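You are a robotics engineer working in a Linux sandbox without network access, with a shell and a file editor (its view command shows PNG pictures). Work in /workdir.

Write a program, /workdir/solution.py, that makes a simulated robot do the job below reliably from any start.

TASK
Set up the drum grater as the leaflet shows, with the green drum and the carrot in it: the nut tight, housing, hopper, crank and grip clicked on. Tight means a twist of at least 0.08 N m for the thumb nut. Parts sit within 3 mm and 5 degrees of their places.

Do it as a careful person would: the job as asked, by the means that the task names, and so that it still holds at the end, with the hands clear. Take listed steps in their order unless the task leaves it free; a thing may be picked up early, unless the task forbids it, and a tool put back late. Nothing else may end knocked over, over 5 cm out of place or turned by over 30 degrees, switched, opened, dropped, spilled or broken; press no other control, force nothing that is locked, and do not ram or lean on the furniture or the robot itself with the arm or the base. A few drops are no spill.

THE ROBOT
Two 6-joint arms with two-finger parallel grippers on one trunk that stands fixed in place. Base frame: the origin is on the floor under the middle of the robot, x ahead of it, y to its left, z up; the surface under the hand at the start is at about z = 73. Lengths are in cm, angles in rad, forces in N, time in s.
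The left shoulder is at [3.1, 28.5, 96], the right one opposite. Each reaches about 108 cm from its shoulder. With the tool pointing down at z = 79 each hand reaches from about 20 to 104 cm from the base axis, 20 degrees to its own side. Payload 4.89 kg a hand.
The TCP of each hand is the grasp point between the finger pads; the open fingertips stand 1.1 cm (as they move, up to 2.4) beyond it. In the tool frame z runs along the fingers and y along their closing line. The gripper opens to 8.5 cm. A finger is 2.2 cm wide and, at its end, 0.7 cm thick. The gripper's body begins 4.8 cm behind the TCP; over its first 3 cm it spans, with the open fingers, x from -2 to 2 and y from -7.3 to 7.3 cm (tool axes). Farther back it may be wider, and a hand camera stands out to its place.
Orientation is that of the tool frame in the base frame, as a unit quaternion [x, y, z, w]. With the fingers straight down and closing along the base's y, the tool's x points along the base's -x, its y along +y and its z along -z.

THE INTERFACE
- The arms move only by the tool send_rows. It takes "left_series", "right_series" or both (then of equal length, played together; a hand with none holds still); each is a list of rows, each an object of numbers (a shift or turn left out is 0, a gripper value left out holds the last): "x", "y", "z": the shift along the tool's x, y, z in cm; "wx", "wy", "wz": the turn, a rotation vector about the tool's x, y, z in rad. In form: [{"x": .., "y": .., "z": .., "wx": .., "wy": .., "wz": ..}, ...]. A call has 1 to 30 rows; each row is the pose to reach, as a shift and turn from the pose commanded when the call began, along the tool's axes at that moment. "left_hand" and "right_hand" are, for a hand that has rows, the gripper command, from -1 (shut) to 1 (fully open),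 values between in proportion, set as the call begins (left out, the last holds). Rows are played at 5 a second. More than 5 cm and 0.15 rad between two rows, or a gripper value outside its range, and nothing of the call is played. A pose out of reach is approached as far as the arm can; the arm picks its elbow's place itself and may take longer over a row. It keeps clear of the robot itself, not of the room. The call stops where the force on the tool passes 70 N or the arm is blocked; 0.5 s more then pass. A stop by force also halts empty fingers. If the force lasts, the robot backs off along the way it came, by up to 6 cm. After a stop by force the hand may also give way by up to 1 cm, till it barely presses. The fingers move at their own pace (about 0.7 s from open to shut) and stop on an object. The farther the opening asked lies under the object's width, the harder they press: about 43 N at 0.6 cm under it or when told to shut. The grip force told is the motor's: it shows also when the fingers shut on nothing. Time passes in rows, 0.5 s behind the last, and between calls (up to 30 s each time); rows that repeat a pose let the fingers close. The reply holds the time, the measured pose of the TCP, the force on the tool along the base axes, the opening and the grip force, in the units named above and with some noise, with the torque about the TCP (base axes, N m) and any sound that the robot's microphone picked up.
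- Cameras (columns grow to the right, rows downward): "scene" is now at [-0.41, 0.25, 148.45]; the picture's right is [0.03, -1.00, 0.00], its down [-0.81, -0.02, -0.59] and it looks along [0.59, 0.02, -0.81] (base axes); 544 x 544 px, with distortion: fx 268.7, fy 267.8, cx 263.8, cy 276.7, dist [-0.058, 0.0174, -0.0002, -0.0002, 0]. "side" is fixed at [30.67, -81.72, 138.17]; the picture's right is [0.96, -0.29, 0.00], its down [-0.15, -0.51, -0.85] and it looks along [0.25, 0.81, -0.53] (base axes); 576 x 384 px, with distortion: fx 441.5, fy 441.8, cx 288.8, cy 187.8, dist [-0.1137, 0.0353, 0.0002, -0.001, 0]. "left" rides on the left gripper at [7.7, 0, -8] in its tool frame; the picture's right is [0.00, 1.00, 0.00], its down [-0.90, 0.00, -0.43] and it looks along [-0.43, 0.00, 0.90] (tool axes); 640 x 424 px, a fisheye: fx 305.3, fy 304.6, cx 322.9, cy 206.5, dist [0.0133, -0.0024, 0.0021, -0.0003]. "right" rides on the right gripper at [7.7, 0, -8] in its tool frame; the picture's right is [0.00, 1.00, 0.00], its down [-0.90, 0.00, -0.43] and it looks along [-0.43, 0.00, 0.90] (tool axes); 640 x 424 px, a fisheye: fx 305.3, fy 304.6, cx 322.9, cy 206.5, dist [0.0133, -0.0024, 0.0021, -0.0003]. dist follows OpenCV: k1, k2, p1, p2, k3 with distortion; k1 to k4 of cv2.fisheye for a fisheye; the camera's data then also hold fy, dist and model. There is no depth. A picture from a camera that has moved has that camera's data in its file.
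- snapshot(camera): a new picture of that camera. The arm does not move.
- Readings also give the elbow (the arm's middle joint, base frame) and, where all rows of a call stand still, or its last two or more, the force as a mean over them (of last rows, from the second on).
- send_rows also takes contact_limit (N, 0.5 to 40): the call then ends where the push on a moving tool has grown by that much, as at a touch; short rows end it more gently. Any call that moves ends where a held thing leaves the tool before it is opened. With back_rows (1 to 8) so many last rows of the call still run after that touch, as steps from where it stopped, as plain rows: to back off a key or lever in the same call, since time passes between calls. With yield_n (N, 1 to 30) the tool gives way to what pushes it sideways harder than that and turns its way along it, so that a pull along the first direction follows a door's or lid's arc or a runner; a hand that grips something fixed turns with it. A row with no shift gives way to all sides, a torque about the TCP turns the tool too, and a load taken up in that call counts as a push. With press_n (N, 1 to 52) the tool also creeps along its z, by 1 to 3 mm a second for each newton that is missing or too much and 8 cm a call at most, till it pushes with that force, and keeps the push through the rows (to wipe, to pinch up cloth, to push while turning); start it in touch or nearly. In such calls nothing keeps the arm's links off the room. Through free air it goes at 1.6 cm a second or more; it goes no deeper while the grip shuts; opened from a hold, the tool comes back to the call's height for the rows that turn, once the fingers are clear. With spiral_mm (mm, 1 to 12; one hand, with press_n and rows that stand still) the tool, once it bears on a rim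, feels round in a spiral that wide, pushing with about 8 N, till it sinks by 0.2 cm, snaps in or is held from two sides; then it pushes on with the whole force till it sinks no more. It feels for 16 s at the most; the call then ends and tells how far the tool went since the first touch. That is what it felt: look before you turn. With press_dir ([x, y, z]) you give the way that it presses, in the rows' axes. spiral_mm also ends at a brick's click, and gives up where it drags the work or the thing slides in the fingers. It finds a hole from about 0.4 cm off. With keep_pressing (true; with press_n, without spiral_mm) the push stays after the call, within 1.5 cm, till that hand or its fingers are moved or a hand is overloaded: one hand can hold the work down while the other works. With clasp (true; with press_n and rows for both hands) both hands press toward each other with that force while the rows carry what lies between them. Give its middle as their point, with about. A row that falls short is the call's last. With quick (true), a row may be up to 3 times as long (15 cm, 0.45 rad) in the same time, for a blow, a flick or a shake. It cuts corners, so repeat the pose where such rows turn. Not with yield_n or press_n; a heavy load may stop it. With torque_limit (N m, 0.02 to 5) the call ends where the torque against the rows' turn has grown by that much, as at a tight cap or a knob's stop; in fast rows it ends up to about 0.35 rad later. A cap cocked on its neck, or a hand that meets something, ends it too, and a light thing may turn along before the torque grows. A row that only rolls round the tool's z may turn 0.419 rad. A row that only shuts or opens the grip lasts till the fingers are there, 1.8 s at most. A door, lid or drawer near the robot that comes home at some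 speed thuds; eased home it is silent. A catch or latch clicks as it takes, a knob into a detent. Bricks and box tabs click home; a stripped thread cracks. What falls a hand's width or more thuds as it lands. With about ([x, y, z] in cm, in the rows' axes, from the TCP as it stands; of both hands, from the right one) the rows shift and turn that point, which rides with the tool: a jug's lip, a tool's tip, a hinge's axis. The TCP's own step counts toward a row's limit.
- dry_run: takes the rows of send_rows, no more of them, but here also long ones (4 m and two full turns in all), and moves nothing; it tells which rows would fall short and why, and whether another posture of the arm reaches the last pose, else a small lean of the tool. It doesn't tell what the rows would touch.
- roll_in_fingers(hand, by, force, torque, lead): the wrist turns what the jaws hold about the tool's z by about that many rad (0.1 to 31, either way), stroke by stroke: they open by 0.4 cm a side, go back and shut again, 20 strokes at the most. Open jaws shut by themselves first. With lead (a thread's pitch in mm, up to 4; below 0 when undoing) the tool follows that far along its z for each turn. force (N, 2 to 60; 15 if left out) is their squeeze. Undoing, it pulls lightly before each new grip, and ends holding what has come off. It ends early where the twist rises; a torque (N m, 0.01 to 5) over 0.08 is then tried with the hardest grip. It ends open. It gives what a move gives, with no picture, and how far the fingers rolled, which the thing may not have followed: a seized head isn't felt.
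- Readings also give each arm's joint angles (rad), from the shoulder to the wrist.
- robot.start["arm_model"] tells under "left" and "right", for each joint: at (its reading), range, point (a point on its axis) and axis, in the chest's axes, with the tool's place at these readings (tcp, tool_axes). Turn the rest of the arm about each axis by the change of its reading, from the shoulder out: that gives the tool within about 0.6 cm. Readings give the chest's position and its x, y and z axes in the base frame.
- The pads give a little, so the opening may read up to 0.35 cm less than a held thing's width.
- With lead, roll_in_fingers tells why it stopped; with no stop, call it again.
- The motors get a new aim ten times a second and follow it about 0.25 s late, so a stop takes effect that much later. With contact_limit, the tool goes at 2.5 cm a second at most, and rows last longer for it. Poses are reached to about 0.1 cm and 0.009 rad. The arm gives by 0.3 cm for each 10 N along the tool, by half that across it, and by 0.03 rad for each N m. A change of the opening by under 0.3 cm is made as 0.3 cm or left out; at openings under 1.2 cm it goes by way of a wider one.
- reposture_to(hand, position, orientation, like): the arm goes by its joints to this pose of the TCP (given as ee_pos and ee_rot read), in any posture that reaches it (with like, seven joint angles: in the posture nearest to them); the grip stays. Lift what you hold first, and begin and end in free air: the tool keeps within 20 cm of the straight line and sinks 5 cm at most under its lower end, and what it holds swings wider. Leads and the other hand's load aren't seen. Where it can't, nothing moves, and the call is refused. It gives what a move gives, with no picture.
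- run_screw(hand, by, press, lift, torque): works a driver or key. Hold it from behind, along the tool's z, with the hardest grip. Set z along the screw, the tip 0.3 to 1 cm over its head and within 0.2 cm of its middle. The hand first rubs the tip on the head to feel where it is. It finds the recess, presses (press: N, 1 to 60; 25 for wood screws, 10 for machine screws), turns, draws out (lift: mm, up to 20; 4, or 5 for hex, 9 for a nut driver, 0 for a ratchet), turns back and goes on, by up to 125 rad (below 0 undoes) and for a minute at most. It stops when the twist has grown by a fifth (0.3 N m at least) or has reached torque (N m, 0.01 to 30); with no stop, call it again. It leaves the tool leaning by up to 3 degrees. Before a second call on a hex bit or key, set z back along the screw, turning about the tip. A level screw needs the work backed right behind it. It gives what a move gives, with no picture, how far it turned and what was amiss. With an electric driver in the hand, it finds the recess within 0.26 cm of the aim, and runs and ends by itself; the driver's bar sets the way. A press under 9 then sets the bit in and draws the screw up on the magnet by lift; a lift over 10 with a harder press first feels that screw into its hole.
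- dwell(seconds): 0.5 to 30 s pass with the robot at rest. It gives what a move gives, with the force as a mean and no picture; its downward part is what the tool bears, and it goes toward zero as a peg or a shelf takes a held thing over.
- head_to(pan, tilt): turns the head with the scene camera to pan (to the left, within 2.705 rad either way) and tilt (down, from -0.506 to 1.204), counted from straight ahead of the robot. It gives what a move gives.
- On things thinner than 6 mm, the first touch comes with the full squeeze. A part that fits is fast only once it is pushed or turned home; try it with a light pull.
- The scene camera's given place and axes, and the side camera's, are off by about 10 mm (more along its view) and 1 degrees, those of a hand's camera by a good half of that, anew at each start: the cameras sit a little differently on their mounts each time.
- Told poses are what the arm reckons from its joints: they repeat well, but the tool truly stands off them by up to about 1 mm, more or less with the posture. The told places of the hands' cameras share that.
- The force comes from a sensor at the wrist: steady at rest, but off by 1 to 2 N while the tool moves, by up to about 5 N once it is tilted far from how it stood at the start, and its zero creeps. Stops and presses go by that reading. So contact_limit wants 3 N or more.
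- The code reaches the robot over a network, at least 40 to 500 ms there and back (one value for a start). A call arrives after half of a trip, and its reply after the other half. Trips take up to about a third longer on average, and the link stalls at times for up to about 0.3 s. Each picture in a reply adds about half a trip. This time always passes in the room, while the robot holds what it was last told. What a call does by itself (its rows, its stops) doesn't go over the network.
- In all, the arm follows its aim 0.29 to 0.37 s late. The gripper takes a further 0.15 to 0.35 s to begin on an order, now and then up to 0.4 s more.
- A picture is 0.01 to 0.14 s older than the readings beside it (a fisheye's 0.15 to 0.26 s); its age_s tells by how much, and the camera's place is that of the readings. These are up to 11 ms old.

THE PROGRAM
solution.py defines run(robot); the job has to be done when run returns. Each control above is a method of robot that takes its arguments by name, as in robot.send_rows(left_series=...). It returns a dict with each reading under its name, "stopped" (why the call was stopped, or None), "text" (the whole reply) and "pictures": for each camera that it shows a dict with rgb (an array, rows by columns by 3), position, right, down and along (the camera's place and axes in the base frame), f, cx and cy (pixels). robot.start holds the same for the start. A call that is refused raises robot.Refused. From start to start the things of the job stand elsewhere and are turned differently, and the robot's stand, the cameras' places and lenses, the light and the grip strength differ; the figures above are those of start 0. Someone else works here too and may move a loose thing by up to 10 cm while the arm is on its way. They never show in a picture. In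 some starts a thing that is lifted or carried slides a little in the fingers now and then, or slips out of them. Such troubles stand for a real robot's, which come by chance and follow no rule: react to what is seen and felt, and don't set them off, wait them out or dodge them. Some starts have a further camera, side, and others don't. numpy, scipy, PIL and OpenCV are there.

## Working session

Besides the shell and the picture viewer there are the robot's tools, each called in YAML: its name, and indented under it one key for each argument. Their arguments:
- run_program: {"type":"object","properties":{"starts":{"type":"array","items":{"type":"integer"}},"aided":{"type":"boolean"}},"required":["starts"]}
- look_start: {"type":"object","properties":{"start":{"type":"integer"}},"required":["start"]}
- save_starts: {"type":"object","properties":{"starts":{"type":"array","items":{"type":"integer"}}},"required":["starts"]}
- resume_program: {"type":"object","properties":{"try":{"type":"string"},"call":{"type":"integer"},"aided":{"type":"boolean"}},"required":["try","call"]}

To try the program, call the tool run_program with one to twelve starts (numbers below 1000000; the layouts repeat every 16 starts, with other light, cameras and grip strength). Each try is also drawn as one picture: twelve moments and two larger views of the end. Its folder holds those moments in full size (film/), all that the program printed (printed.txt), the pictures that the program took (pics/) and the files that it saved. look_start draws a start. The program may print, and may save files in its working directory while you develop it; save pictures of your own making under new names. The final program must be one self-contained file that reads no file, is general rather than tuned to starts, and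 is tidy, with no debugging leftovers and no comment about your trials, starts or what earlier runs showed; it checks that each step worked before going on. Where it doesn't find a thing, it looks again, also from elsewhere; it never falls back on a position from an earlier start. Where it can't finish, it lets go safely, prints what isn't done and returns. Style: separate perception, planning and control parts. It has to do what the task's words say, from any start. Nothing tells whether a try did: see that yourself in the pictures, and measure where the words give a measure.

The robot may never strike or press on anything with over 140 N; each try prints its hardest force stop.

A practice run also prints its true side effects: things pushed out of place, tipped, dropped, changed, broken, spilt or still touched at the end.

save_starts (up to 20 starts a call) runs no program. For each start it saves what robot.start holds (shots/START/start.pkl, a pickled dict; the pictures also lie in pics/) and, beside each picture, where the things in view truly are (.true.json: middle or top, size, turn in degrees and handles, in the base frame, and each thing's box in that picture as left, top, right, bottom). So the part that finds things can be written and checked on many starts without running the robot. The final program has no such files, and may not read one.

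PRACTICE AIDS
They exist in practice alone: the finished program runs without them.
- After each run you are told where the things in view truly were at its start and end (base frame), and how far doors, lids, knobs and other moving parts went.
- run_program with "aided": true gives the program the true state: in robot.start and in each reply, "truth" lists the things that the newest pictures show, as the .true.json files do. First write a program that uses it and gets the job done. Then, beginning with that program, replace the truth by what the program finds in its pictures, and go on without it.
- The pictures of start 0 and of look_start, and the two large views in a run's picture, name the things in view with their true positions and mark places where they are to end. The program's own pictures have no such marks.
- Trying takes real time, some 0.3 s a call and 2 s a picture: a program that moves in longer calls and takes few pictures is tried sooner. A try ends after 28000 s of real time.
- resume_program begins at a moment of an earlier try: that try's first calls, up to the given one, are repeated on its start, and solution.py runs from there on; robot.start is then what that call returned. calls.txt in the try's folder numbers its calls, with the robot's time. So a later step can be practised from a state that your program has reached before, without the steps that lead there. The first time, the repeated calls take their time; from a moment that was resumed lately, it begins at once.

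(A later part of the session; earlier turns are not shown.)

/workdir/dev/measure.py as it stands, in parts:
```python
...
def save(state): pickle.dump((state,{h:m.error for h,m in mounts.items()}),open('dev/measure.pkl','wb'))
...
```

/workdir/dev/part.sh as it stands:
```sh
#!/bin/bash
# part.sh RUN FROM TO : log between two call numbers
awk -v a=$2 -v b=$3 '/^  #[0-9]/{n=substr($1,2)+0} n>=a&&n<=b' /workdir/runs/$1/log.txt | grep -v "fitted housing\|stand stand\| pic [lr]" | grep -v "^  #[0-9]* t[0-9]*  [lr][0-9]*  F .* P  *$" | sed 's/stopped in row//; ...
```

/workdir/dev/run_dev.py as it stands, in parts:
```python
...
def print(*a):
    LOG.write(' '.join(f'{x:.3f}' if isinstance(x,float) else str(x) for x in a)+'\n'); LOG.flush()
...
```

```bash
cd /workdir; dev/part.sh 025_start30 216 296 210 | head -120
```

```text
 fitted drum im58 q 0.09 moved [0. 0. 0.] [0. 0. 0.] at [-5.65 -0.04 12.23]
 seated crank im59 q 0.67 moved [-0.08 0.03 0.01] [ 0.5 -0.6 -1.2] at [ 4.92 -0.02 12.22]
 SEATED crank True [-0.03 0.02 1.41]
== nut after call 216 real 734 cpu 51
 examine nut im61 q 0.89 moved [ 0.01 -0.04 -0.02] [ 0.4 -0.1 0. ] at [ 6.32 -21.42 0.02]
 #221 t504 r3 right_hand=0.19 F [-0.2 -1.1 -1.1] M [ 0.16 -0.01 0.04] gap 5.080 P [ 6.3 -21.34 7.91] LF [-2.9 0.3 -0.3] [-0.07 0.16 -0.07] 
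 confirm nut im63 q 0.87 moved [-0. 0.01 -0.01] [-0. -0. -0.] at [ 6.32 -21.41 0.01]
 #224 t508 r10 cl=8 F [-0.1 -1. 0.6] M [ 0.17 -0.04 0.04] gap 5.080 P [ 6.36 -21.43 2.87] LF [-2.7 0.1 -0.3] [-0.04 0.17 -0.06] 
 #225 t510 r2 right_hand=-1.0 F [ 0.1 -0.8 3. ] M [ 0.16 -0. 0.04] gap 2.770 P [ 6.34 -21.42 2.87] LF [-2.9 0.1 -0.5] [-0.01 0.14 -0.06] 
 #226 t513 r9 cl=7 F [ 0.2 -0.5 -1.1] M [0.08 0.02 0.02] gap 2.770 P [ 6.32 -21.41 6.81] LF [-2.7 0. -0.3] [-0.02 0.17 -0.07] 
 held nut im64 q 0.91 moved [-0.01 -0.04 0.01] [-0.1 -0. -0. ] at [ 6.31 -21.44 3.96]
 picked nut right tilt 0 w 2.840 open 5.040
 #228 t515 l3 press_n=2.1 F [-0.3 0.4 -0.9] M [-0.02 0.14 0.01] gap 5.640 P [-5.79 -0.06 12.96] LF [-0.3 0.4 -0.9] [-0.02 0.14 0.01] 
 held nut im65 q 0.60 moved [-0.01 -0.04 -0.08] [ 0. -0.1 0.1] at [12.18 -0.1 12.15]
 fitted drum im66 q 0.29 moved [0. 0.02 0.02] [-0.3 -0.1 -0. ] at [-5.66 -0.03 12.26]
 #231 t522 r4 F [-1.5 -1.8 -0.2] M [ 0.04 0.08 -0.23] gap 2.770 P [12. -0.04 12.35] 
 held nut im67 q 0.64 moved [0. 0. 0.] [ 0. 0. -0.] at [ 9.14 -0.04 12.3 ]
 fitted drum im68 q 0.00 moved [0. 0. 0.] [0. 0. 0.] at [-5.65 -0.02 12.25]
 #235 t528 r7 cl=5 F [ 2.5 -1.8 -0.1] M [ 0.01 0.12 -0.21] gap 2.770 P [ 9.68 -0. 12.34] LF [-2.2 0.6 -0.1] [-0.08 0.31 0.01] 
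 advanced nut short 0.670
 #237 t536 r29 press_n=5.6 F [ 4.2 -1.1 -0.8] M [ 0.03 0.09 -0.12] gap 2.770 P [ 9.56 -0.07 12.23] LF [-3.5 0.9 -0.5] [-0.19 0.34 -0.12] 
 #238 t538 r4 F [-3.1 -2.1 0.4] M [ 0.03 0.08 -0.24] gap 2.770 P [ 9.63 -0.06 12.25] 
 #239 t540 r4 F [-4.2 -1.1 -0.1] M [ 0.04 0.07 -0.13] gap 2.770 P [ 9.74 -0.06 12.23] {'heard': 'pop'}
 #240 t542 r4 F [-7.4 -1.9 0.4] M [ 0.04 0.06 -0.31] gap 2.770 P [ 9.73 -0.06 12.24] 
 #241 t543 r4 F [-3.4 -2. -0.7] M [ 0.02 0.04 -0.18] gap 2.770 P [ 9.67 -0.07 12.23] 
 #242 t545 r4 F [-2.9 -2. -1. ] M [ 0.03 0.16 -0.22] gap 2.770 P [ 9.68 -0.07 12.25] 
 #243 t546 r1 right_hand=0.04 F [-2.1 -2.3 -0.7] M [ 0.03 0.16 -0.28] gap 4.490 P [ 9.68 -0.06 12.25] LF [ 1. 0.6 -1.7] [-0.09 0.3 0.03] 
 #244 t550 r14 quick=True F [-2. -2.6 -0.1] M [ 0.05 0.07 -0.32] gap 4.490 P [ 9.67 -0.12 12.32] LF [ 1.2 0.6 -1. ] [-0.07 0.31 0.04] 
 #245 t552 r3 right_hand=-1.0 F [-1.2 -1.8 0.5] M [ 0.04 0. -0.35] gap 2.770 P [ 9.68 -0.07 12.32] LF [ 0.9 -0.3 -1.2] [-0.05 0.28 -0.04] 
 #246 t556 r14 quick=True torque_limit=0.3 F [-1.8 -2.4 0.5] M [ 0.02 0.18 -0.31] gap 2.770 P [ 9.59 -0.07 12.28] LF [ 1. 0.3 -1.7] [-0.07 0.26 0.01] 
 #247 t558 r1 right_hand=0.04 F [-1.7 -2.8 -0.1] M [ 0. 0.08 -0.38] gap 4.460 P [ 9.58 -0.07 12.28] LF [ 0.5 0.4 -0.3] [-0.07 0.23 0.03] 
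 #248 t561 r14 quick=True F [-2.2 -2.6 0.2] M [ 0.07 0.04 -0.33] gap 4.460 P [ 9.56 -0.13 12.22] LF [ 0.3 0.2 -1.1] [-0.03 0.18 0.03] 
 #249 t563 r3 right_hand=-1.0 F [-2. -2. -0.3] M [ 0.07 0.09 -0.29] gap 2.770 P [ 9.58 -0.12 12.2 ] LF [ 0.2 0.1 -1.1] [-0.06 0.21 0. ] 
 #250 t567 r14 quick=True torque_limit=0.3 F [-2.2 -1.6 -0.2] M [ 0.07 0.23 -0.27] gap 2.710 P [ 9.45 -0.07 12.27] LF [ 1.5 0.7 -1.5] [-0.14 0.16 -0.04] 
 #251 t569 r1 right_hand=0.04 F [-1.9 -2.4 -0.5] M [ 0.04 0.15 -0.29] gap 4.390 P [ 9.45 -0.08 12.26] LF [ 0.9 0.8 -1.2] [-0.12 0.29 0.02] 
 #252 t572 r14 quick=True F [-2.1 -1.5 -0.8] M [ 0.03 0.17 -0.17] gap 4.390 P [ 9.44 -0.1 12.36] LF [ 0.4 0.3 -0.9] [-0.04 0.19 0.02] 
 #253 t574 r3 right_hand=-1.0 F [-1.8 -1.3 -0.8] M [ 0.01 0.19 -0.24] gap 2.710 P [ 9.45 -0.09 12.35] LF [-0.3 -0.1 -0.4] [-0.07 0.14 -0.04] 
 #254 t578 r14 quick=True torque_limit=0.3 F [-2.2 -2.2 1.6] M [ 0.05 0.01 -0.22] gap 2.710 P [ 9.36 -0.1 12.22] LF [ 1. 0.5 -1.6] [-0.08 0.32 0.01] 
 #255 t580 r1 right_hand=0.04 F [-1.9 -2.5 -0.3] M [ 0.03 0.09 -0.3 ] gap 4.390 P [ 9.37 -0.09 12.22] LF [ 0. 0.5 -0.7] [-0.06 0.15 0.03] 
 #256 t583 r14 quick=True F [-1.5 -2.4 -0.2] M [ 0.04 0.07 -0.28] gap 4.390 P [ 9.33 -0.14 12.26] LF [ 0.5 0.1 -1.2] [-0. 0.2 0.03] 
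 #257 t586 r3 right_hand=-1.0 F [-1.1 -2.3 -0.3] M [ 0.06 0.09 -0.39] gap 2.770 P [ 9.36 -0.11 12.24] LF [-0.1 -0.2 -0.9] [-0.05 0.16 -0.03] 
 #258 t592 r30 torque_limit=0.2 F [-1.9 -2.7 -0.1] M [ 0.05 0.29 -0.24] gap 2.770 P [ 9.28 -0.05 12.29] LF [ 0.6 0.6 -1.2] [-0.08 0.06 0.04] 
 #259 t596 r11 torque_limit=0.2 F [-1.1 -3.2 -0. ] M [ 0.04 0.04 -0.06] gap 2.770 P [ 9.25 -0.07 12.21] LF [ 0.2 1.5 -0.9] [-0.09 0.25 -0.03] 
 #260 t597 r1 right_hand=0.04 F [-2.3 -2.3 -0.1] M [ 0.02 0.07 -0.27] gap 4.460 P [ 9.25 -0.07 12.22] LF [ 0.2 0.5 -1.2] [-0.09 0.16 0.03] 
 #261 t601 r14 quick=True F [-1.6 -2.4 0.1] M [ 0.06 0.05 -0.3 ] gap 4.460 P [ 9.22 -0.03 12.28] LF [ 0.5 1.1 -1.6] [-0.13 0.23 0.03] 
 #262 t603 r3 right_hand=-1.0 F [-1.5 -2.8 0.4] M [ 0.05 0.03 -0.32] gap 2.770 P [ 9.22 -0.04 12.28] LF [ 0.5 1. -1.2] [-0.11 0.24 0.04] 
 #263 t610 r30 torque_limit=0.2 F [-2. -3.8 -0.2] M [ 0.03 0.38 -0.24] gap 2.770 P [ 9.15 -0.05 12.28] LF [ 0.3 1.1 -1.5] [0.03 0.01 0.17] 
 #264 t613 r11 torque_limit=0.2 F [-1.6 -2.6 0.2] M [0.04 0.08 0.04] gap 2.770 P [ 9.12 -0.1 12.2 ] LF [ 0.1 0.6 -0.9] [ 0.02 0.27 -0.07] 
 #265 t615 r1 right_hand=0.04 F [-2.2 -2.7 -0.4] M [ 0.03 0.1 -0.32] gap 4.460 P [ 9.12 -0.1 12.2 ] LF [ 0.1 -0.1 -0.8] [-0. 0.16 0.03] 
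 #266 t618 r14 quick=True F [-1.5 -1.9 -0.1] M [ 0.02 0.06 -0.21] gap 4.460 P [ 9.09 -0.09 12.25] LF [ 0.6 0.4 -0.4] [-0.07 0.23 0.04] 
 #267 t621 r3 right_hand=-1.0 F [-1.3 -1.4 -0.2] M [ 0.03 0.08 -0.23] gap 2.770 P [ 9.09 -0.08 12.25] LF [ 0. 0.1 -0.6] [-0.1 0.19 0. ] 
 #268 t628 r30 torque_limit=0.2 F [-1.5 -4.1 -0. ] M [ 0.02 0.36 -0.23] gap 2.770 P [ 9.01 0.01 12.27] LF [ 0. 1.6 -2.2] [ 0.02 -0.05 0.24] 
 #269 t631 r10 torque_limit=0.2 F [-2.1 -1.7 -0.5] M [-0.11 0.16 -0.38] gap 2.770 P [ 8.98 -0.13 12.22] LF [ 0.1 -0.2 0.2] [0.08 0.11 0. ] 10 (right): the torque grew by the amount asked 
 #271 t634 r4 F [-2.7 -2.7 -0.4] M [ 0.22 0.05 -0.29] gap 2.770 P [ 8.96 -0.08 12.21] 
 #273 t638 r4 F [-1.8 -3.1 -0.4] M [ 0.42 0.11 -0.3 ] gap 2.770 P [ 8.97 -0.09 12.23] 
 #274 t639 r1 right_hand=0.04 F [-1.4 -2.3 -0.6] M [ 0.04 0.16 -0.27] gap 4.490 P [ 8.96 -0.09 12.23] LF [ 1. 0.2 -0.4] [-0.03 0.28 0.05] 
 #275 t641 r4 F [-1.5 -2.1 -0.7] M [ 0.04 0.18 -0.25] gap 4.490 P [ 8.96 -0.09 12.23] 
 SCREWED True short -0.050
 #276 t642 r2 right_hand=0.04 F [-1.3 -1.8 -0.5] M [ 0.04 0.16 -0.21] gap 4.490 P [ 8.96 -0.09 12.23] LF [ 1.2 0.2 -0.5] [-0.03 0.28 0.05] 
 fitted drum im69 q 0.00 moved [0. 0. 0.] [0. 0. 0.] at [-5.64 -0.01 12.18]
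 seated nut im70 q 0.79 moved [ 0.14 -0.11 -0.19] [ 0. 0.3 -0.4] at [ 6.24 -0.15 12.06]
 SEATED nut True [0.08 0.18 0.51]
 #283 t661 l2 left_hand=0.76 F [ 0.4 -0.2 0.4] M [0.01 0.05 0.03] gap 7.560 P [-5.78 -0.07 12.91] 
 #286 t669 l7 left_hand=-0.22 F [1. 0.8 0.4] M [-0.13 0.13 0.03] gap 3.230 P [-0.51 -0.06 28.17] 
 #289 t673 l8 cl=5 F [1.6 0.9 0.2] M [-0.14 0.23 0.06] gap 3.230 P [-0.51 0.06 23.14] 
 #291 t677 l18 cl=3.5 F [1.1 0.6 0.7] M [-0.08 0.16 0.05] gap 3.270 P [-0.49 0.05 23.09] 6 (left): TOUCH 
 #292 t678 l4 press_n=18.1 F [ 0.3 -0.1 17. ] M [-0.23 0.2 0.04] gap 3.330 P [-0.49 0.04 23.04] 
 #293 t680 l4 press_n=22.6 F [ 0.4 -0.7 20.7] M [-0.26 0.23 0.03] gap 3.370 P [-0.5 0.04 22.92] {'heard': 'snap'}
 #294 t682 l4 press_n=1.6 F [0.9 0.8 3. ] M [-0.11 0.14 0.05] gap 3.230 P [-0.5 0.04 22.95] 
 CLICK housing True grip force 0.000 0.100
 PRESSED HOME housing True
== grip after call 295 real 1221 cpu 54
```

```bash
cd /workdir; for r in 020_start23 020_start32 021_start24 022_start29 022_start85 023_start10 023_start9 024_start27 024_start28 025_start30 025_start31 025_start35 025_start70; do echo "## $r"; grep -n "^==\|'pop'\|pop" runs/$r/log.txt | grep -B1 pop | grep -v '^--' | cut -c1-260; done
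```

```text
## 020_start23
## 020_start32
## 021_start24
## 022_start29
257:== crank after call 176 real 591 cpu 56
299:  #203 t430  r4 press_n=31.5 clasp=True F [30.5 -0.3  0.6] M [-0.15  0.12  0.19] gap 2.010 P [ 7.44  0.07 12.93] LF [-29.9  -6.6   2.3] [-0.1   0.18 -0.36] LP [-5.6   0.09 12.76]  {'heard': 'pop'}
305: CLICK crank False pop grip force 30.000 29.700
332:  #231 t478  r5  F [1.  0.8 0.3] M [-0.04  0.21  0.13] gap 0.720 P   stopped in row 3 (right hand): the held thing left the tool {'heard': 'pop'}
## 022_start85
633:== nut after call 440 real 1675 cpu 88
674:  #468 t1048  r4 quick=True torque_limit=0.3 F [ 5.3 -1.5  2.1] M [0.23 0.4  0.55] gap 2.750 P [ 9.65 -1.05 12.85] LF [ 2.6  0.4 -0. ] [-0.13  0.12 -0.06] LP [-5.32  0.06 12.94] stopped in row 3 (right hand): the torque grew by the amount asked {'heard': '
716: SCREWED False pop short 1.511
761:  #542 t1198  r10 yield_n=2 right_hand=-1.0 F [ 1.2 -0.2  0.9] M [ 0.2  -0.05  0.18] gap 2.720 P [ 8.48  0.19 13.9 ] LF [-1.5 -0.1  1.3] [-0.11  0.24 -0.16] LP [-5.14  0.36 12.98]  {'heard': 'pop'}
## 023_start10
233:== crank after call 159 real 651 cpu 49
249:  #171 t355  l4 press_n=9.6 press_dir=[-1. -0. -0.] F [-8.9  0.   0.7] M [-0.16  0.25 -0.09] gap 5.650 P [-5.82 -0.07 12.94] LF [-8.9  0.   0.7] [-0.16  0.25 -0.09] LP [-5.82 -0.07 12.94]  {'heard': 'pop'}
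301:  #203 t412  l5  F [0.6 0.4 0.2] M [-0.04  0.09 -0.  ] gap 2.920 P    {'heard': 'pop'}
431:== grip after call 303 real 1296 cpu 58
447:  #315 t656  l4 press_n=9.8 press_dir=[-1.   -0.01 -0.01] F [-9.6 -1.4  3. ] M [-0.1   0.11 -0.11] gap 5.650 P [-5.58 -0.01 12.83] LF [-9.6 -1.4  3. ] [-0.1   0.11 -0.11] LP [-5.58 -0.01 12.83]  {'heard': 'pop'}
## 023_start9
187:== bush after call 133 real 515 cpu 45
204:  #146 t316  r22  F [-2.1 -0.1 -5.2] M [0.06 0.57 0.19] gap 3.040 P    {'heard': 'pop'}
253:  #177 t374  r5  F [-0.8 -0.7  0.2] M [ 0.07 -0.12  0.02] gap 3.040 P   stopped in row 3 (right hand): the held thing left the tool {'heard': 'pop'}
## 024_start27
## 024_start28
## 025_start30
316:== nut after call 216 real 734 cpu 51
352:  #239 t540  r4  F [-4.2 -1.1 -0.1] M [ 0.04  0.07 -0.13] gap 2.770 P [ 9.74 -0.06 12.23]   {'heard': 'pop'}
## 025_start31
## 025_start35
368:== grip after call 255 real 1263 cpu 53
384:  #267 t687  l3 press_n=2.9 press_dir=[-1.   -0.01 -0.01] F [-0.5 -0.9 -0.7] M [0.12 0.04 0.  ] gap 5.630 P [-5.84 -0.07 12.95] LF [-0.5 -0.9 -0.7] [0.12 0.04 0.  ] LP [-5.84 -0.07 12.95]  {'heard': 'pop'}
## 025_start70
```

```bash
cd /workdir; dev/part.sh 025_start31 161 268 190 | head -130
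```

```text
 fitted drum im46 q 0.26 moved [-0. -0.04 0.01] [ 0.3 0.3 -0. ] at [-5.7 -0.03 12.28]
 seated bush im47 q 0.81 moved [-0.11 0.01 0.08] [-0. 0.5 -0.7] at [ 3.48 0.02 12.15]
 SEATED bush True [0.34 0.06 0.48]
== crank after call 161 real 533 cpu 48
 examine crank im49 q 0.66 moved [ 0.01 -0.05 -0.07] [ 1.3 0.5 -0.1] at [23.02 -4.51 0.8 ]
 #166 t395 r7 right_hand=-0.02 F [-0.3 1.7 1.2] M [-0.22 0.04 -0.12] gap 4.160 P [20.08 -4.36 7.95] LF [ 0.5 -0.4 -0.8] [ 0.04 0.11 -0.01] 
 confirm crank im51 q 0.83 moved [-0.04 0.02 -0.06] [0. 0. 0.1] at [22.97 -4.49 0.75]
 #169 t400 r9 cl=8 F [-0.2 1.5 1.1] M [-0.21 0.04 -0.09] gap 4.160 P [22.55 -4.46 3.46] LF [-0. 0. -0.6] [-0.02 0.04 -0.02] 
 #170 t402 r2 right_hand=-1.0 F [-0.5 1.3 1.2] M [-0.18 -0.01 -0.08] gap 1.990 P [22.54 -4.45 3.47] LF [ 0.2 -0.1 -1.1] [-0.01 0.04 -0.02] 
 #171 t404 r9 cl=7 F [-0.2 1.2 0.8] M [-0.16 0.04 -0.08] gap 1.950 P [22.55 -4.46 7.46] LF [-0.1 -0.1 -1. ] [ 0.01 0.03 -0.02] 
 held crank im52 q 0.77 moved [-0.08 -0.01 0.01] [ 0. 0.1 -0. ] at [22.9 -4.47 4.75]
 picked crank right tilt 30 w 1.960 open 4.160
 #173 t407 l3 press_n=2.8 F [-6.1 -0.9 -0.5] M [ 0.01 -0.08 -0.06] gap 5.650 P [-5.91 0.09 12.83] LF [-6.1 -0.9 -0.5] [ 0.01 -0.08 -0.06] 
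 fit_slid 1 views unslid 0.52 slid 0.54 by [-0. 0.04 -0.01] [-1. 12. 0.] gap 1.950
 held crank im53 q 0.52 moved [-0.01 -0.01 -0.12] [-0. -0.3 0.1] at [12.06 0.07 12.12]
 fitted drum im54 q 0.00 moved [0. 0. 0.] [0. 0. 0.] at [-5.59 -0.03 12.18]
 fit_slid 1 views unslid 0.45 slid 0.55 by [-0.54 0.07 -0.36] [ 1. 39. 0.] gap 1.950
 SLID crank im55 q 0.55 moved [ 1.8 -0.05 1.27] [ 0.8 -38.7 -1.7] at [ 9.39 -0.05 11.88]
crank: the crank has slid in the fingers
 #178 t417 l2 left_hand=0.76 F [-0. 0. -0.5] M [-0.01 0.02 -0.01] gap 7.560 P [-5.77 0.08 12.81] 
 fit_slid 2 views unslid 0.56 slid 0.78 by [0.01 0.05 0.22] [0. 4. 0.] gap 1.950
 FOUND crank im56 q 0.65 moved [-14.46 -13.82 10.38] [ 2.3 -16.4 -1.1] at [ -5.33 -13.88 21.35]
 fitted drum im58 q 0.34 moved [ 0.01 -0.02 -0.05] [ 0.4 -0.1 -0.1] at [-5.7 -0.01 12.15]
 #191 t451 l16 left_hand=0.73 F [-0.6 -0.6 -0. ] M [ 0.08 -0.08 0.01] gap 7.560 P [-5.89 0.01 17.74] 
 #193 t455 l10 cl=8 F [ 0.2 -0.5 0.4] M [0.08 0.04 0.01] gap 7.560 P [-5.91 0.02 12.79] 
 #194 t459 l10 yield_n=2 left_hand=-1.0 F [ 0.2 -1.4 -0.1] M [ 0.18 0.03 -0.01] gap 5.650 P [-5.92 0.02 12.8 ] 
 #195 t460 l3 press_n=3.1 F [-5.7 -1.7 0.9] M [ 0.12 -0.07 -0.1 ] gap 5.650 P [-5.9 0.02 12.81] LF [-5.7 -1.7 0.9] [ 0.12 -0.07 -0.1 ] 
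 fit_slid 1 views unslid 0.50 slid 0.60 by [ 0.3 0.02 -0.47] [-1. 10. 0.] gap 1.950
 SLID crank im59 q 0.60 moved [ 1.06 -0.03 -0.06] [-0.3 -9.9 0.5] at [12.66 -0.03 11.83]
crank: the crank has slid in the fingers
 #198 t466 l2 left_hand=0.76 F [ 0.1 -0.8 -0.1] M [0.11 0.03 0.01] gap 7.560 P [-5.9 0.03 12.82] 
 fit_slid 2 views unslid 0.76 slid 0.76 by [ 0.03 0.01 -0.01] [ 0. -0. -0.] gap 1.950
 FOUND crank im60 q 0.71 moved [-16.56 -13.85 11.77] [ 3.6 -44.8 -3.9] at [ -5.33 -13.8 21.43]
 held crank im62 q 0.75 moved [-0.07 -0.07 0.01] [-0.1 0.1 0.3] at [-23.35 1.17 3.98]
 #209 t494 r8 cl=6 F [0.9 0.7 1.2] M [-0.19 0.15 0.07] gap 1.950 P [-23.36 0.67 3.76] 
 #210 t498 r16 cl=4 F [0.7 0.4 3.4] M [0. 0.14 0.06] gap 1.950 P [-23.32 0.71 2.87] 14 (right): TOUCH 
 #211 t500 r2 right_hand=-0.02 F [0.5 0.5 1.5] M [-0.16 0.1 0.04] gap 4.200 P [-23.32 0.71 2.87] 
 examine crank im63 q 0.65 moved [-0.03 0.09 0.07] [-0.3 -0. -0.3] at [-23.36 1.2 0.01]
 #225 t540 r14 right_hand=-0.02 F [0.5 0.6 0.5] M [-0.07 0.08 0. ] gap 4.200 P [-23.2 1.09 7.8 ] 
 confirm crank im65 q 0.67 moved [ 0. -0. 0.] [ 0. 0. -0.] at [-23.36 1.2 0.01]
 #228 t545 r10 cl=8 F [0.8 0.1 1. ] M [0. 0.12 0.01] gap 4.200 P [-23.35 1.16 2.9 ] 
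 #229 t547 r2 right_hand=-1.0 F [0.7 0.3 1.2] M [0. 0.11 0.01] gap 1.950 P [-23.35 1.16 2.9 ] 
 #230 t550 r9 cl=7 F [ 0.9 -0.5 0.1] M [ 0.07 0.13 -0.01] gap 1.950 P [-23.35 1.18 6.9 ] 
 fit_slid 1 views unslid 0.47 slid 0.50 by [-0.07 0. 0.08] [ 1. -2. -0.] gap 1.950
 held crank im66 q 0.47 moved [-0.03 0.02 0.04] [ 0.5 -0.2 0.3] at [-23.35 1.24 4.03]
 picked crank right tilt 0 w 1.960 open 4.160
 fitted drum im67 q 0.51 moved [ 0.01 -0.02 -0.07] [ 0.7 0.1 -0.1] at [-5.68 -0.01 12.12]
 #236 t565 l16 left_hand=0.73 F [-0.2 -0.1 -0.3] M [-0.01 -0.01 -0. ] gap 7.290 P [-6. 0.05 17.68] 
 #238 t570 l9 cl=8 F [-0.2 -0.6 -0.5] M [ 0.09 -0.03 0.01] gap 7.290 P [-5.84 -0.01 12.77] 
 #239 t573 l10 yield_n=2 left_hand=-1.0 F [ 0.4 -0.8 -0.1] M [ 0.12 0.04 -0. ] gap 5.650 P [-5.85 0.01 12.79] 
 #240 t575 l3 press_n=2.7 F [-2.9 -0.7 0. ] M [ 0.04 0.02 -0.04] gap 5.650 P [-5.84 0.02 12.79] LF [-2.9 -0.7 0. ] [ 0.04 0.02 -0.04] 
 fit_slid 1 views unslid 0.47 slid 0.53 by [-0.14 0.01 -0.04] [ 0. 3. -0.] gap 1.950
 held crank im68 q 0.47 moved [ 0.01 -0.04 -0.05] [-0.4 0.6 -0.2] at [12.13 0.01 12.15]
 fitted drum im69 q 0.22 moved [ 0.01 -0. -0.03] [ 0.6 0.2 -0. ] at [-5.5 -0.14 12.18]
 fit_slid 1 views unslid 0.49 slid 0.56 by [-0.09 -0. -0.08] [-0. 3. -0.] gap 1.950
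 held crank im70 q 0.49 moved [-0.01 0.01 0.01] [0.1 0. 0.1] at [ 9.32 -0.11 12.11]
 fitted drum im71 q 0.21 moved [ 0. -0. -0.01] [ 0.5 0.1 -0.1] at [-5.45 -0.14 12.21]
 #247 t588 r2 cl=5 F [ 3.2 -1.4 1.3] M [-0.01 -0.2 -0.22] gap 1.950 P [10.17 -0.13 12.18] LF [-2.6 -0.2 -0.2] [ 0.05 0.08 -0.08] 
 #248 t594 r22 cl=5 F [ 3.1 -1. 2. ] M [-0.02 -0.3 -0.15] gap 1.950 P [ 7.94 -0.04 12.24] LF [ 0.1 -0.2 -0.5] [0.04 0.1 0. ] 22 (right): TOUCH 
 advanced crank short -0.037
 slid in crank True short -0.037
 #249 t596 r4 F [ 6.2 -1.2 1.4] M [-0.01 -0.31 -0.18] gap 1.950 P [ 7.93 -0.03 12.23] LF [-3.1 -0.1 -0.1] [-0. -0.01 -0.03] 
 #250 t598 r4 F [ 9.8 -0.9 0.9] M [-0.06 -0.26 -0.15] gap 1.950 P [ 7.88 0.01 12.2 ] LF [-6.8 -0.3 0.1] [ 0.04 -0.08 -0.09] 
 #251 t599 r4 F [12.3 -1.8 2.1] M [ 0.03 -0.34 -0.02] gap 1.950 P [ 7.83 0.02 12.2 ] LF [-9.2 0.8 -0.6] [ 0. 0.03 -0.01] 
 #252 t601 r4 F [15.4 -1.6 2.9] M [ 0.01 -0.33 -0.11] gap 1.950 P [ 7.83 0.06 12.23] LF [-12. -0.3 0.4] [ 0.02 0.16 -0.04] 
 #253 t603 r4 F [18.6 -1.2 1.5] M [-0.05 -0.33 -0.09] gap 1.950 P [ 7.81 0.03 12.23] LF [-15.2 -0.2 0.5] [ 0.07 0.04 -0.08] 
 #254 t605 r4 F [21.2 -1.5 2.3] M [-0.01 -0.35 -0.12] gap 1.950 P [ 7.78 0.04 12.23] LF [-17. 0.7 -0.7] [-0.02 0.17 0. ] 
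 #255 t607 r4 F [23.9 -1.2 2. ] M [-0.04 -0.37 -0.16] gap 1.950 P [ 7.78 0.05 12.23] LF [-20.7 -2.1 1.7] [ 0.06 0.11 -0.08] 
 #256 t608 r4 F [28.6 -2.5 2.2] M [-0.03 -0.38 -0.16] gap 1.950 P [ 7.75 0.07 12.22] LF [-20.6 0. -0.3] [ 0.04 0.15 -0.01] 
 #257 t610 r4 F [28.8 -2.7 2.4] M [-0.03 -0.43 -0.17] gap 1.950 P [ 7.74 0.07 12.22] LF [-20.7 0. -0.4] [0.06 0.12 0. ] {'heard': 'snap'}
 #258 t612 r4 F [19.3 -1.9 2.5] M [-0.02 -0.44 -0.17] gap 1.950 P [ 7.78 0.06 12.21] LF [-16.7 0.2 -0.3] [0.08 0.18 0.05] 
 #259 t614 r4 F [14.8 -1.2 2.7] M [-0.03 -0.43 -0.27] gap 1.950 P [ 7.84 0.03 12.21] LF [-12.1 -0.2 -0.2] [0. 0.22 0. ] 
 #260 t616 r4 F [10.6 -2. 2.8] M [-0.02 -0.42 -0.23] gap 1.950 P [ 7.83 0.05 12.22] LF [-8.2 -0.1 -0.2] [0.08 0.19 0.08] 
 #261 t618 r4 F [ 5.6 -1.2 2.6] M [-0.02 -0.38 -0.21] gap 1.950 P [ 7.85 -0.01 12.22] LF [-4.8 0.2 -0.4] [0.03 0.12 0.02] 
 #262 t620 r4 F [ 3. -0.9 1.3] M [-0.02 -0.4 -0.17] gap 1.950 P [ 7.85 -0.01 12.21] LF [-2.7 -0.4 -0.4] [ 0.04 0.02 -0.03] 
 CLICK crank True grip force 31.100 31.000
 #263 t621 r2 right_hand=-0.16 F [ 2. -1. 2.8] M [-0.02 -0.36 -0.19] gap 3.590 P [ 7.85 -0.01 12.21] LF [-2.7 -0.2 -0.2] [ 0.02 0.19 -0.02] 
 fitted drum im72 q 0.12 moved [0. 0. 0.] [0. 0. 0.] at [-5.67 -0.01 12.22]
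 seated crank im73 q 0.59 moved [-0.17 0.08 -0.03] [ 0.1 -1. 0.3] at [ 4.93 -0.05 12.1 ]
 SEATED crank True [-0. 0.09 1.01]
== nut after call 268 real 987 cpu 59
```

```bash
cd /workdir; cat src/70_survey.py
```

```text
PLAY = {   # how far a fitted part may be off its seat: along its axes, and about them
    'housing': (0.05, 0.004),
    'drum': ((0.06, 0.06, 0.04), (0.01, 0.01, 0.1)),
    'crank': ((0.04, 0.04, 0.08), (0.008, 0.008, 0.2)),
}


class Scout:
    """Moves the cameras and tells the world what they find."""

    def __init__(self, body):
        self.body, self.world = body, body.world
        self.views = []
        self.last_seen = {}   # by name, near which point a part got lost
        self.unconfirmed = {}   # by name, where a search has found a part that has not yet been seen from nearby
        self.refuted = {name: [] for name in SEATS}
        self.vain_searches = dict.fromkeys(SEATS, 0)
        self.gripped = {}   # by hand, how its part lay in the fingers when they shut or when it last slid
        self.usual_fit = {}   # by hand, how good a fit its own camera gives of that

    def look(self, hand, point, distance, heading, slant):
        """A picture of a point from about this side and this far, or None if the camera cannot get there."""
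        world = self.world
        wishes = sorted(itertools.product((0, 12, -12, 25, -25, 45, -45, 70, -70), (0, 8, -8, 16, 26), (0, 3, 7, 12), (0, 40, -40, 90, -90)),
                        key=lambda w: abs(w[0]) / 25 + abs(w[1]) / 10 + w[2] / 4 + abs(w[3]) / 50)
        tools = np.array([camera_at(point, slanted(heading + h * DEG, slant + s * DEG), distance + d, r * DEG) for h, s, d, r in wishes])
        q = world.arms[hand].solve(tools)
        space = Space(world, hand)
        usable = [i for i in np.nonzero(strain(q) < 0.9)[0][:250]]
        tries = 0
        for i in usable:
            if tries < 4 and space.clearance(q[i], world.gaps[hand], world.held[hand])[0] > 1.5:
                tries += 1
                try:
                    self.body.travel(hand, tools[i])
                except Setback as setback:
                    if str(setback) != 'no free path':
                        raise
                    continue
                return self.body.picture(hand)
        return None

    def heading_from(self, hand, point):
        arm = self.world.arms[hand]
        x, y, _ = point - arm.base * arm.mirror
        return np.arctan2(y, x)

    def find_stand(self):
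        """Finds the stand from afar."""
        body, world = self.body, self.world
        for hand in HANDS:
            body.park(hand)
        views = []
        for x, y in ((62, 10), (75, 22), (50, 25), (68, -5)):
            for hand, side in zip(HANDS, (1, -1)):
                point = np.array([x, y * side, world.level])
                views += filter(None, [self.look(hand, point, 40, -0.8 * side, 28 * DEG)])
            fit, T = locate_stand(views, world.level)
            if fit > (0.65 if len(views) <= 2 else SURE):
                break
        else:
            raise Setback('the stand is not to be seen')
        world.board = world.poses['stand'] = T
        for view in views:
            view.balance(board_points(world.board))
        self.views = views

    def survey(self):
        """Pictures of the whole work place, and close ones of the stand, which set the cameras' mounts right."""
        body, world = self.body, self.world
        world.poses['pot'] = world.stand @ shift(48, 29, -BOARD_THICK)
        world.poses['leaflet'] = world.stand @ shift(-25, 16, -BOARD_THICK)
        ahead = np.arctan2(world.stand[1, 1], world.stand[0, 1])
        close = []
        for hand, side in zip(HANDS, (-1, 1)):
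            body.park(other(hand))
            for x, y in ((31, -13), (31, 10), (10, 12), (10, -14)):
                point = carry(world.stand, np.array([x * side - 2.0, y, 0]))
                heading = (ahead + self.heading_from(hand, point)) / 2
                self.views += filter(None, [self.look(hand, point, 27, heading, 20 * DEG)])
            point = carry(world.stand, np.array([-3.0, 0, 3]))
            for around, slant, distance in ((-45, 35, 20), (15, 12, 21), (75, 42, 19)):
                close += filter(None, [self.look(hand, point, distance, ahead + side * around * DEG, slant * DEG)])
        self.views += close
        stand = refine(SHAPES['stand'], world.stand, self.views[:2] + close, ROUGH, UPRIGHT, calibrate=True)
        world.board = world.poses['stand'] = refine(SHAPES['stand'], stand, self.views, FINE, UPRIGHT, calibrate=True)
        world.level = world.board[2, 3]

    def take_stock(self):
        """Finds the leaflet and all loose parts."""
        world = self.world
        fit, T = locate_leaflet(world, self.views)
        if fit > LIKELY:
            world.poses['leaflet'] = T
        for name in LOOSE_PARTS:
            fit, T = locate(world, name, self.views, work_spots(world))
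            if fit > LIKELY:
                world.poses[name] = T
                if name in RESTING_ON:
                    world.poses[name.split()[-1] + ' rack:' + name] = rack_under(world, name)

    def lose(self, name):
        """Notes that a part is not where it was thought to be."""
        T = self.world.poses.pop(name)
        if name in self.unconfirmed:
            self.refuted[name].append(self.unconfirmed.pop(name))
        else:
            self.last_seen[name] = carry(T, SHAPES[name].centre)

    def hunt(self, name):
        """Searches for a part in new pictures: near where it was last, then everywhere."""
        world, seat, vain = self.world, SEATS[name], self.vain_searches[name]
        if vain > 2:
            raise Setback(f'the {name} is lost')
        rounds = [[carry(world.board, np.array([x, y, 0.0])) for x in xs for y in ys]
                  for xs, ys in (((-33, -12, 8, 29), (-13, 11)), ((-45, -22, -2, 18, 38), (-20, 16)))]
        if name in self.last_seen:
            rounds.insert(0, [self.last_seen[name] + np.array([x, y, 0]) for x, y in ((-5, 6), (-5, -6), (6, 0))])
        near_seat = np.linalg.norm(self.last_seen.get(name, np.inf) - seat.home(world)[:3, 3]) < 12
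        in_seat = [shift(-seat.way(world) * d) @ seat.home(world) for d in np.linspace(0, seat.lead + seat.drop, 4)]
        if near_seat:
            views = self.look_at_seat(name, 20 * DEG)
            self.measure_base(name, views)
            fit, T = settle(name, in_seat, views, world.blockers(name))[0]
            if fit > LIKELY and seat.begun(world, T):
                world.poses[name] = T
                return
        for n, points in enumerate(rounds):
            views = []
            for point in points:
                hand = self.free_hand(point)
                point = np.array([*point[:2], world.level])
                heading = self.heading_from(hand, point) + 0.5 * (n % 2) - 0.5 * vain
                views += filter(None, [self.look(hand, point, 27, heading, (15 + 10 * vain) * DEG)])
            fit, T = locate(world, name, views, work_spots(world, points, 20), guesses=in_seat, refuted=self.refuted[name])
            if fit > SURE or fit > LIKELY and (n or vain):
                world.poses[name] = T
                if not seat.begun(world, T):
                    self.unconfirmed[name] = T
                return
        self.vain_searches[name], self.refuted[name] = vain + 1, []
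        raise Setback(f'the {name} is not to be seen')

    def free_hand(self, point):
        """The free hand nearest to a point; the other one makes way."""
        hand = min((h for h in HANDS if not self.world.busy(h)), key=lambda h: point[1] * self.world.arms[h].mirror[1])
        self.body.park(other(hand))
        return hand

    def examine(self, hand, name):
        """Measures a loose part from nearby; gives the pictures."""
        world, shape = self.world, SHAPES[name]
        T = world.poses[name]
        middle = carry(T, shape.centre)
        heading = self.heading_from(hand, middle)
        self.body.park(other(hand))
        views = [self.look(hand, middle, 15 + 0.6 * shape.radius, heading + side * 50 * DEG, 32 * DEG) for side in (-1, 1)]
        views = [view for view in views if view]
        if not views:
            raise Setback(f'no camera gets near the {name}')
        fit, found = locate(world, name, views, [middle[:2]], 3.0, [T, T @ turn(X * np.pi, shape.centre)])
        if fit < LIKELY:
            self.lose(name)
            raise Setback(f'the {name} was moved')
        self.unconfirmed.pop(name, None)
        found = min(ends_swapped(name, found), key=lambda P: angle_between(P[:3, 2], T[:3, 2]))
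        world.poses[name] = measure_lying(world, name, found, views)
        return views

    def review(self, name, views):
        """Looks whether the loose parts round one of them are still in their places; tells whether any was moved."""
        world, moved = self.world, False
        for neighbour in LOOSE_PARTS:
            T = world.poses.get(neighbour)
            if T is None or neighbour == name or neighbour in world.fitted or apart(T, world.poses[name])[0] > 20:
                continue
            centre = SHAPES[neighbour].centre
            if best_views(views, carry(T, centre), 1) and settle(neighbour, [T], views, world.blockers(neighbour))[0][0] < 0.25:
                fit, found = locate(world, neighbour, views, work_spots(world, [T[:3, 3]], 14))
                if fit > SURE and len(best_views(views, carry(found, centre), 2)) == 2:
                    world.poses[neighbour], moved = found, True
        return moved

    def confirm(self, name, views):
        """Checks by the last of some views that a loose part is still in its place, and measures it by all."""
        world, shape = self.world, SHAPES[name]
        T = world.poses[name]
        blockers = in_the_way(world.blockers(name), views, carry(T, shape.centre), shape.radius)
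        seen = refine(shape, T, views[-1:], FINE, stiffness(0.1, 0.02), blockers)
        if quality(shape, seen, views[-1:], blockers) < 0.3 or not alike(name, T, seen, 0.35, 8 * DEG):
            raise Setback(f'the {name} was moved')
        world.poses[name] = measure_lying(world, name, T, views)

    def fit_held(self, hand, views, start, shifts, turns):
        """(quality, pose) of a held part near a pose, within spreads across, along the closing line, and along the sight."""
        world = self.world
        name, tool = world.held[hand][0], self.body.tool(hand)
        blockers = in_the_way(world.blockers(name), views, tool[:3, 3], SHAPES[name].radius)
        if len(views) > 1:
            blockers.append((gripper_shape(round(world.gaps[hand], 1)), tool))
        pads = carry(tool, Z * 1.5)
        prior = stiffness(shifts, turns, axes(pads - views[0].camera[:3, 3], tool[:3, 0]))
        T = refine(SHAPES[name], start, views, COARSE, prior, blockers, pivot=carry(inverse(start), pads))
        return quality(SHAPES[name], T, views, blockers), T

    def fit_unslid(self, hand, views):
        return self.fit_held(hand, views, self.body.tool(hand) @ self.gripped[hand],
                             (0.08, 0.05, 0.025 * len(views)), (0.008, 0.015, 0.012))

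    def fit_slid(self, hand, views):
        tool, name = self.body.tool(hand), self.world.held[hand][0]
        guesses = [tool @ self.gripped[hand]] + slid_candidates(name, tool, self.gripped[hand], self.world.gaps[hand], views)
        return max((self.fit_held(hand, views, T, (0.4, 0.1, 0.4), (0.05, 0.3, 0.05)) for T in guesses), key=lambda r: r[0])

    def follow_held(self, hand, views):
        """Measures how the part lies in the fingers; tells whether that is still about as it was."""
        name, tool = self.world.held[hand][0], self.body.tool(hand)
        expected = tool @ self.gripped[hand]
        fit, T = self.fit_unslid(hand, views)
        if fit < self.usual_fit[hand] - 0.1 or not alike(name, expected, T, 0.2, 3 * DEG):
            best = self.fit_slid(hand, views)
            fit, T = best if best[0] > fit + 0.08 else (fit, T)
        self.world.held[hand] = name, inverse(tool) @ T
        return fit > 0.3 and alike(name, expected, T, 0.45, 6 * DEG)

    def find_held(self, hand):
        """Finds out with both hands' cameras how a part lies in the fingers; tells whether it was seen there."""
        body, world = self.body, self.world
        name = world.held[hand][0]
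        body.park(other(hand))
        tools = showing_poses(world, hand)
        q = world.arms[hand].solve(tools)
        body.travel(hand, tools[np.nanargmin(strain(q) + 0.2 * np.abs(q - world.joints[hand]).sum(axis=1))], margin=2.4)
        middle = carry(world.where(name), SHAPES[name].centre)
        views = list(filter(None, [self.look(other(hand), middle, 16 + SHAPES[name].radius, FACING[other(hand)], 65 * DEG)]))
        views.insert(0, body.picture(hand))
        unslid, slid = self.fit_unslid(hand, views), self.fit_slid(hand, views)
        fit, T = slid if slid[0] > unslid[0] + 0.03 else unslid
        self.gripped[hand] = inverse(body.tool(hand)) @ T
        self.usual_fit[hand] = self.fit_unslid(hand, views[:1])[0]
        world.held[hand] = name, self.gripped[hand]
        return fit > LIKELY

    def measure_stand(self, views):
        """Measures the stand anew, which a push may have shifted; gives the quality of the fit."""
        world = self.world
        shape = SHAPES['stand with housing' if 'housing' in world.fitted else 'stand']
        blockers = in_the_way(world.blockers('stand', 'housing') if 'housing' in world.fitted else world.blockers('stand'),
                              views, carry(world.stand, shape.centre), shape.radius)
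        T = refine(shape, world.stand, views, COARSE, stiffness((0.15, 0.15, 0.08), (0.001, 0.001, 0.008)), blockers)
        fit = quality(shape, T, views, blockers)
        if fit < LIKELY + 0.05 and not any(world.held.values()):
            found = relocate_stand(world, shape, views, [] if len(world.fitted) > 1 else blockers)
            fit, T = found if found[0] > max(LIKELY, fit + 0.1) else (fit, T)
        world.move('stand', T)
        return fit

    def check_stand(self):
        """Looks whether the stand is still in its place."""
        point = carry(self.world.stand, np.array([-3.0, 0, 3]))
        hand = self.free_hand(point)
        views = [self.look(hand, point, 28, self.heading_from(hand, point) + side * 30 * DEG, 35 * DEG) for side in (-1, 1)]
        if any(views):
            self.measure_stand([view for view in views if view])

    def measure_fitted(self, name, views, shifts, turns, shortfalls=(0,)):
        """Measures a part that lies within some spreads of its seat, however rolled; gives the quality of the fit."""
        world, shape = self.world, SHAPES[name]
        T, expected, way = world.poses[name], seated_pose(world, name), SEATS[name].way(world)
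        blockers = in_the_way(world.blockers(name), views, carry(T, shape.centre), shape.radius)
        fits = [refine(shape, shift(-short * way) @ T, views, COARSE, stiffness(shifts, turns, T[:3, :3]), blockers, expected,
                       pivot=shape.centre * Z) for short in shortfalls]
        fit, T = max(((quality(shape, T, views, blockers) - 0.1 * short, T) for T, short in zip(fits, shortfalls)), key=lambda r: r[0])
        if fit > 0.2:
            world.move(name, T)
        return fit

    def measure_base(self, name, views):
        """Measures the parts that lead from the stand to a part's seat."""
        base = SEATS[name].base
        if base == 'stand':
            self.measure_stand(views)
        else:
            self.measure_base(base, views)
            self.measure_fitted(base, views, *PLAY[base])

    def look_at_seat(self, name, aside=0.0):
        """Pictures that show how far a part is in its seat."""
        world = self.world
        home = SEATS[name].home(world)
        middle = carry(home, Z * 6.0 if name == 'drum' else SHAPES[name].centre)
        ahead = np.arctan2(world.stand[1, 1], world.stand[0, 1]) + aside
        hand = 'left' if name == 'bowl' else 'right'
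        self.body.park(other(hand))
        sides = ((0, 0), (90, 6)) if name == 'carrot' else ((-10, 45), (-70, 45)) if name == 'bowl' else ((10, 55), (70, 55))
        views = [self.look(hand, middle, 17, ahead + around * DEG, slant * DEG) for around, slant in sides]
        return [view for view in views if view]

    def measure_in_seat(self, name, views):
        """Measures a part that lies in its seat or a little short of it; gives the quality of the fit."""
        self.measure_base(name, views)
        fit = self.measure_fitted(name, views, 0.3, (0.05, 0.05, 0.1), (0, 0.4, 0.8))
        return 1.5 * fit if name == 'drum' else fit   # the housing hides most of the drum

    def standing_proud(self, name, views):
        """Whether the views show a part short of its seat by the way that it goes as it clicks."""
        return self.measure_in_seat(name, views) < 0.3 or SEATS[name].miss(self.world, self.world.poses[name])[0] > 0.12

    def seated(self, name, views):
        """Whether the views show a part in its seat."""
        world = self.world
        fit = self.measure_in_seat(name, views)
        short, aside, tilt = SEATS[name].miss(world, world.poses[name])
        if fit < 0.2:
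            self.lose(name)
        return fit > 0.3 and np.hypot(short, aside) < SEATS[name].play and tilt < 0.3 * SEATS[name].play
```

```bash
cd /workdir; python -c "
from PIL import Image
ims=[Image.open(f'runs/025_start31/ov{i}.png').convert('RGB') for i in (53,55,59,60)]
print([i.size for i in ims])
W=sum(i.size[0] for i in ims[:2]); 
w=max(i.size[0] for i in ims); h=max(i.size[1] for i in ims)
S=Image.new('RGB',(2*w,2*h))
for k,i in enumerate(ims): S.paste(i,((k%2)*w,(k//2)*h))
S.thumbnail((1500,1500)); S.save('/tmp/s.png')
"
```

```text
Traceback (most recent call last):
  File "<string>", line 3, in <module>
    ims=[Image.open(f'runs/025_start31/ov{i}.png').convert('RGB') for i in (53,55,59,60)]
         ~~~~~~~~~~^^^^^^^^^^^^^^^^^^^^^^^^^^^^^^^
FileNotFoundError: [Errno 2] No such file or directory: 'runs/025_start31/ov53.png'
```

View /tmp/s.png

```text
The path /tmp/s.png does not exist. Please provide a valid path.
```

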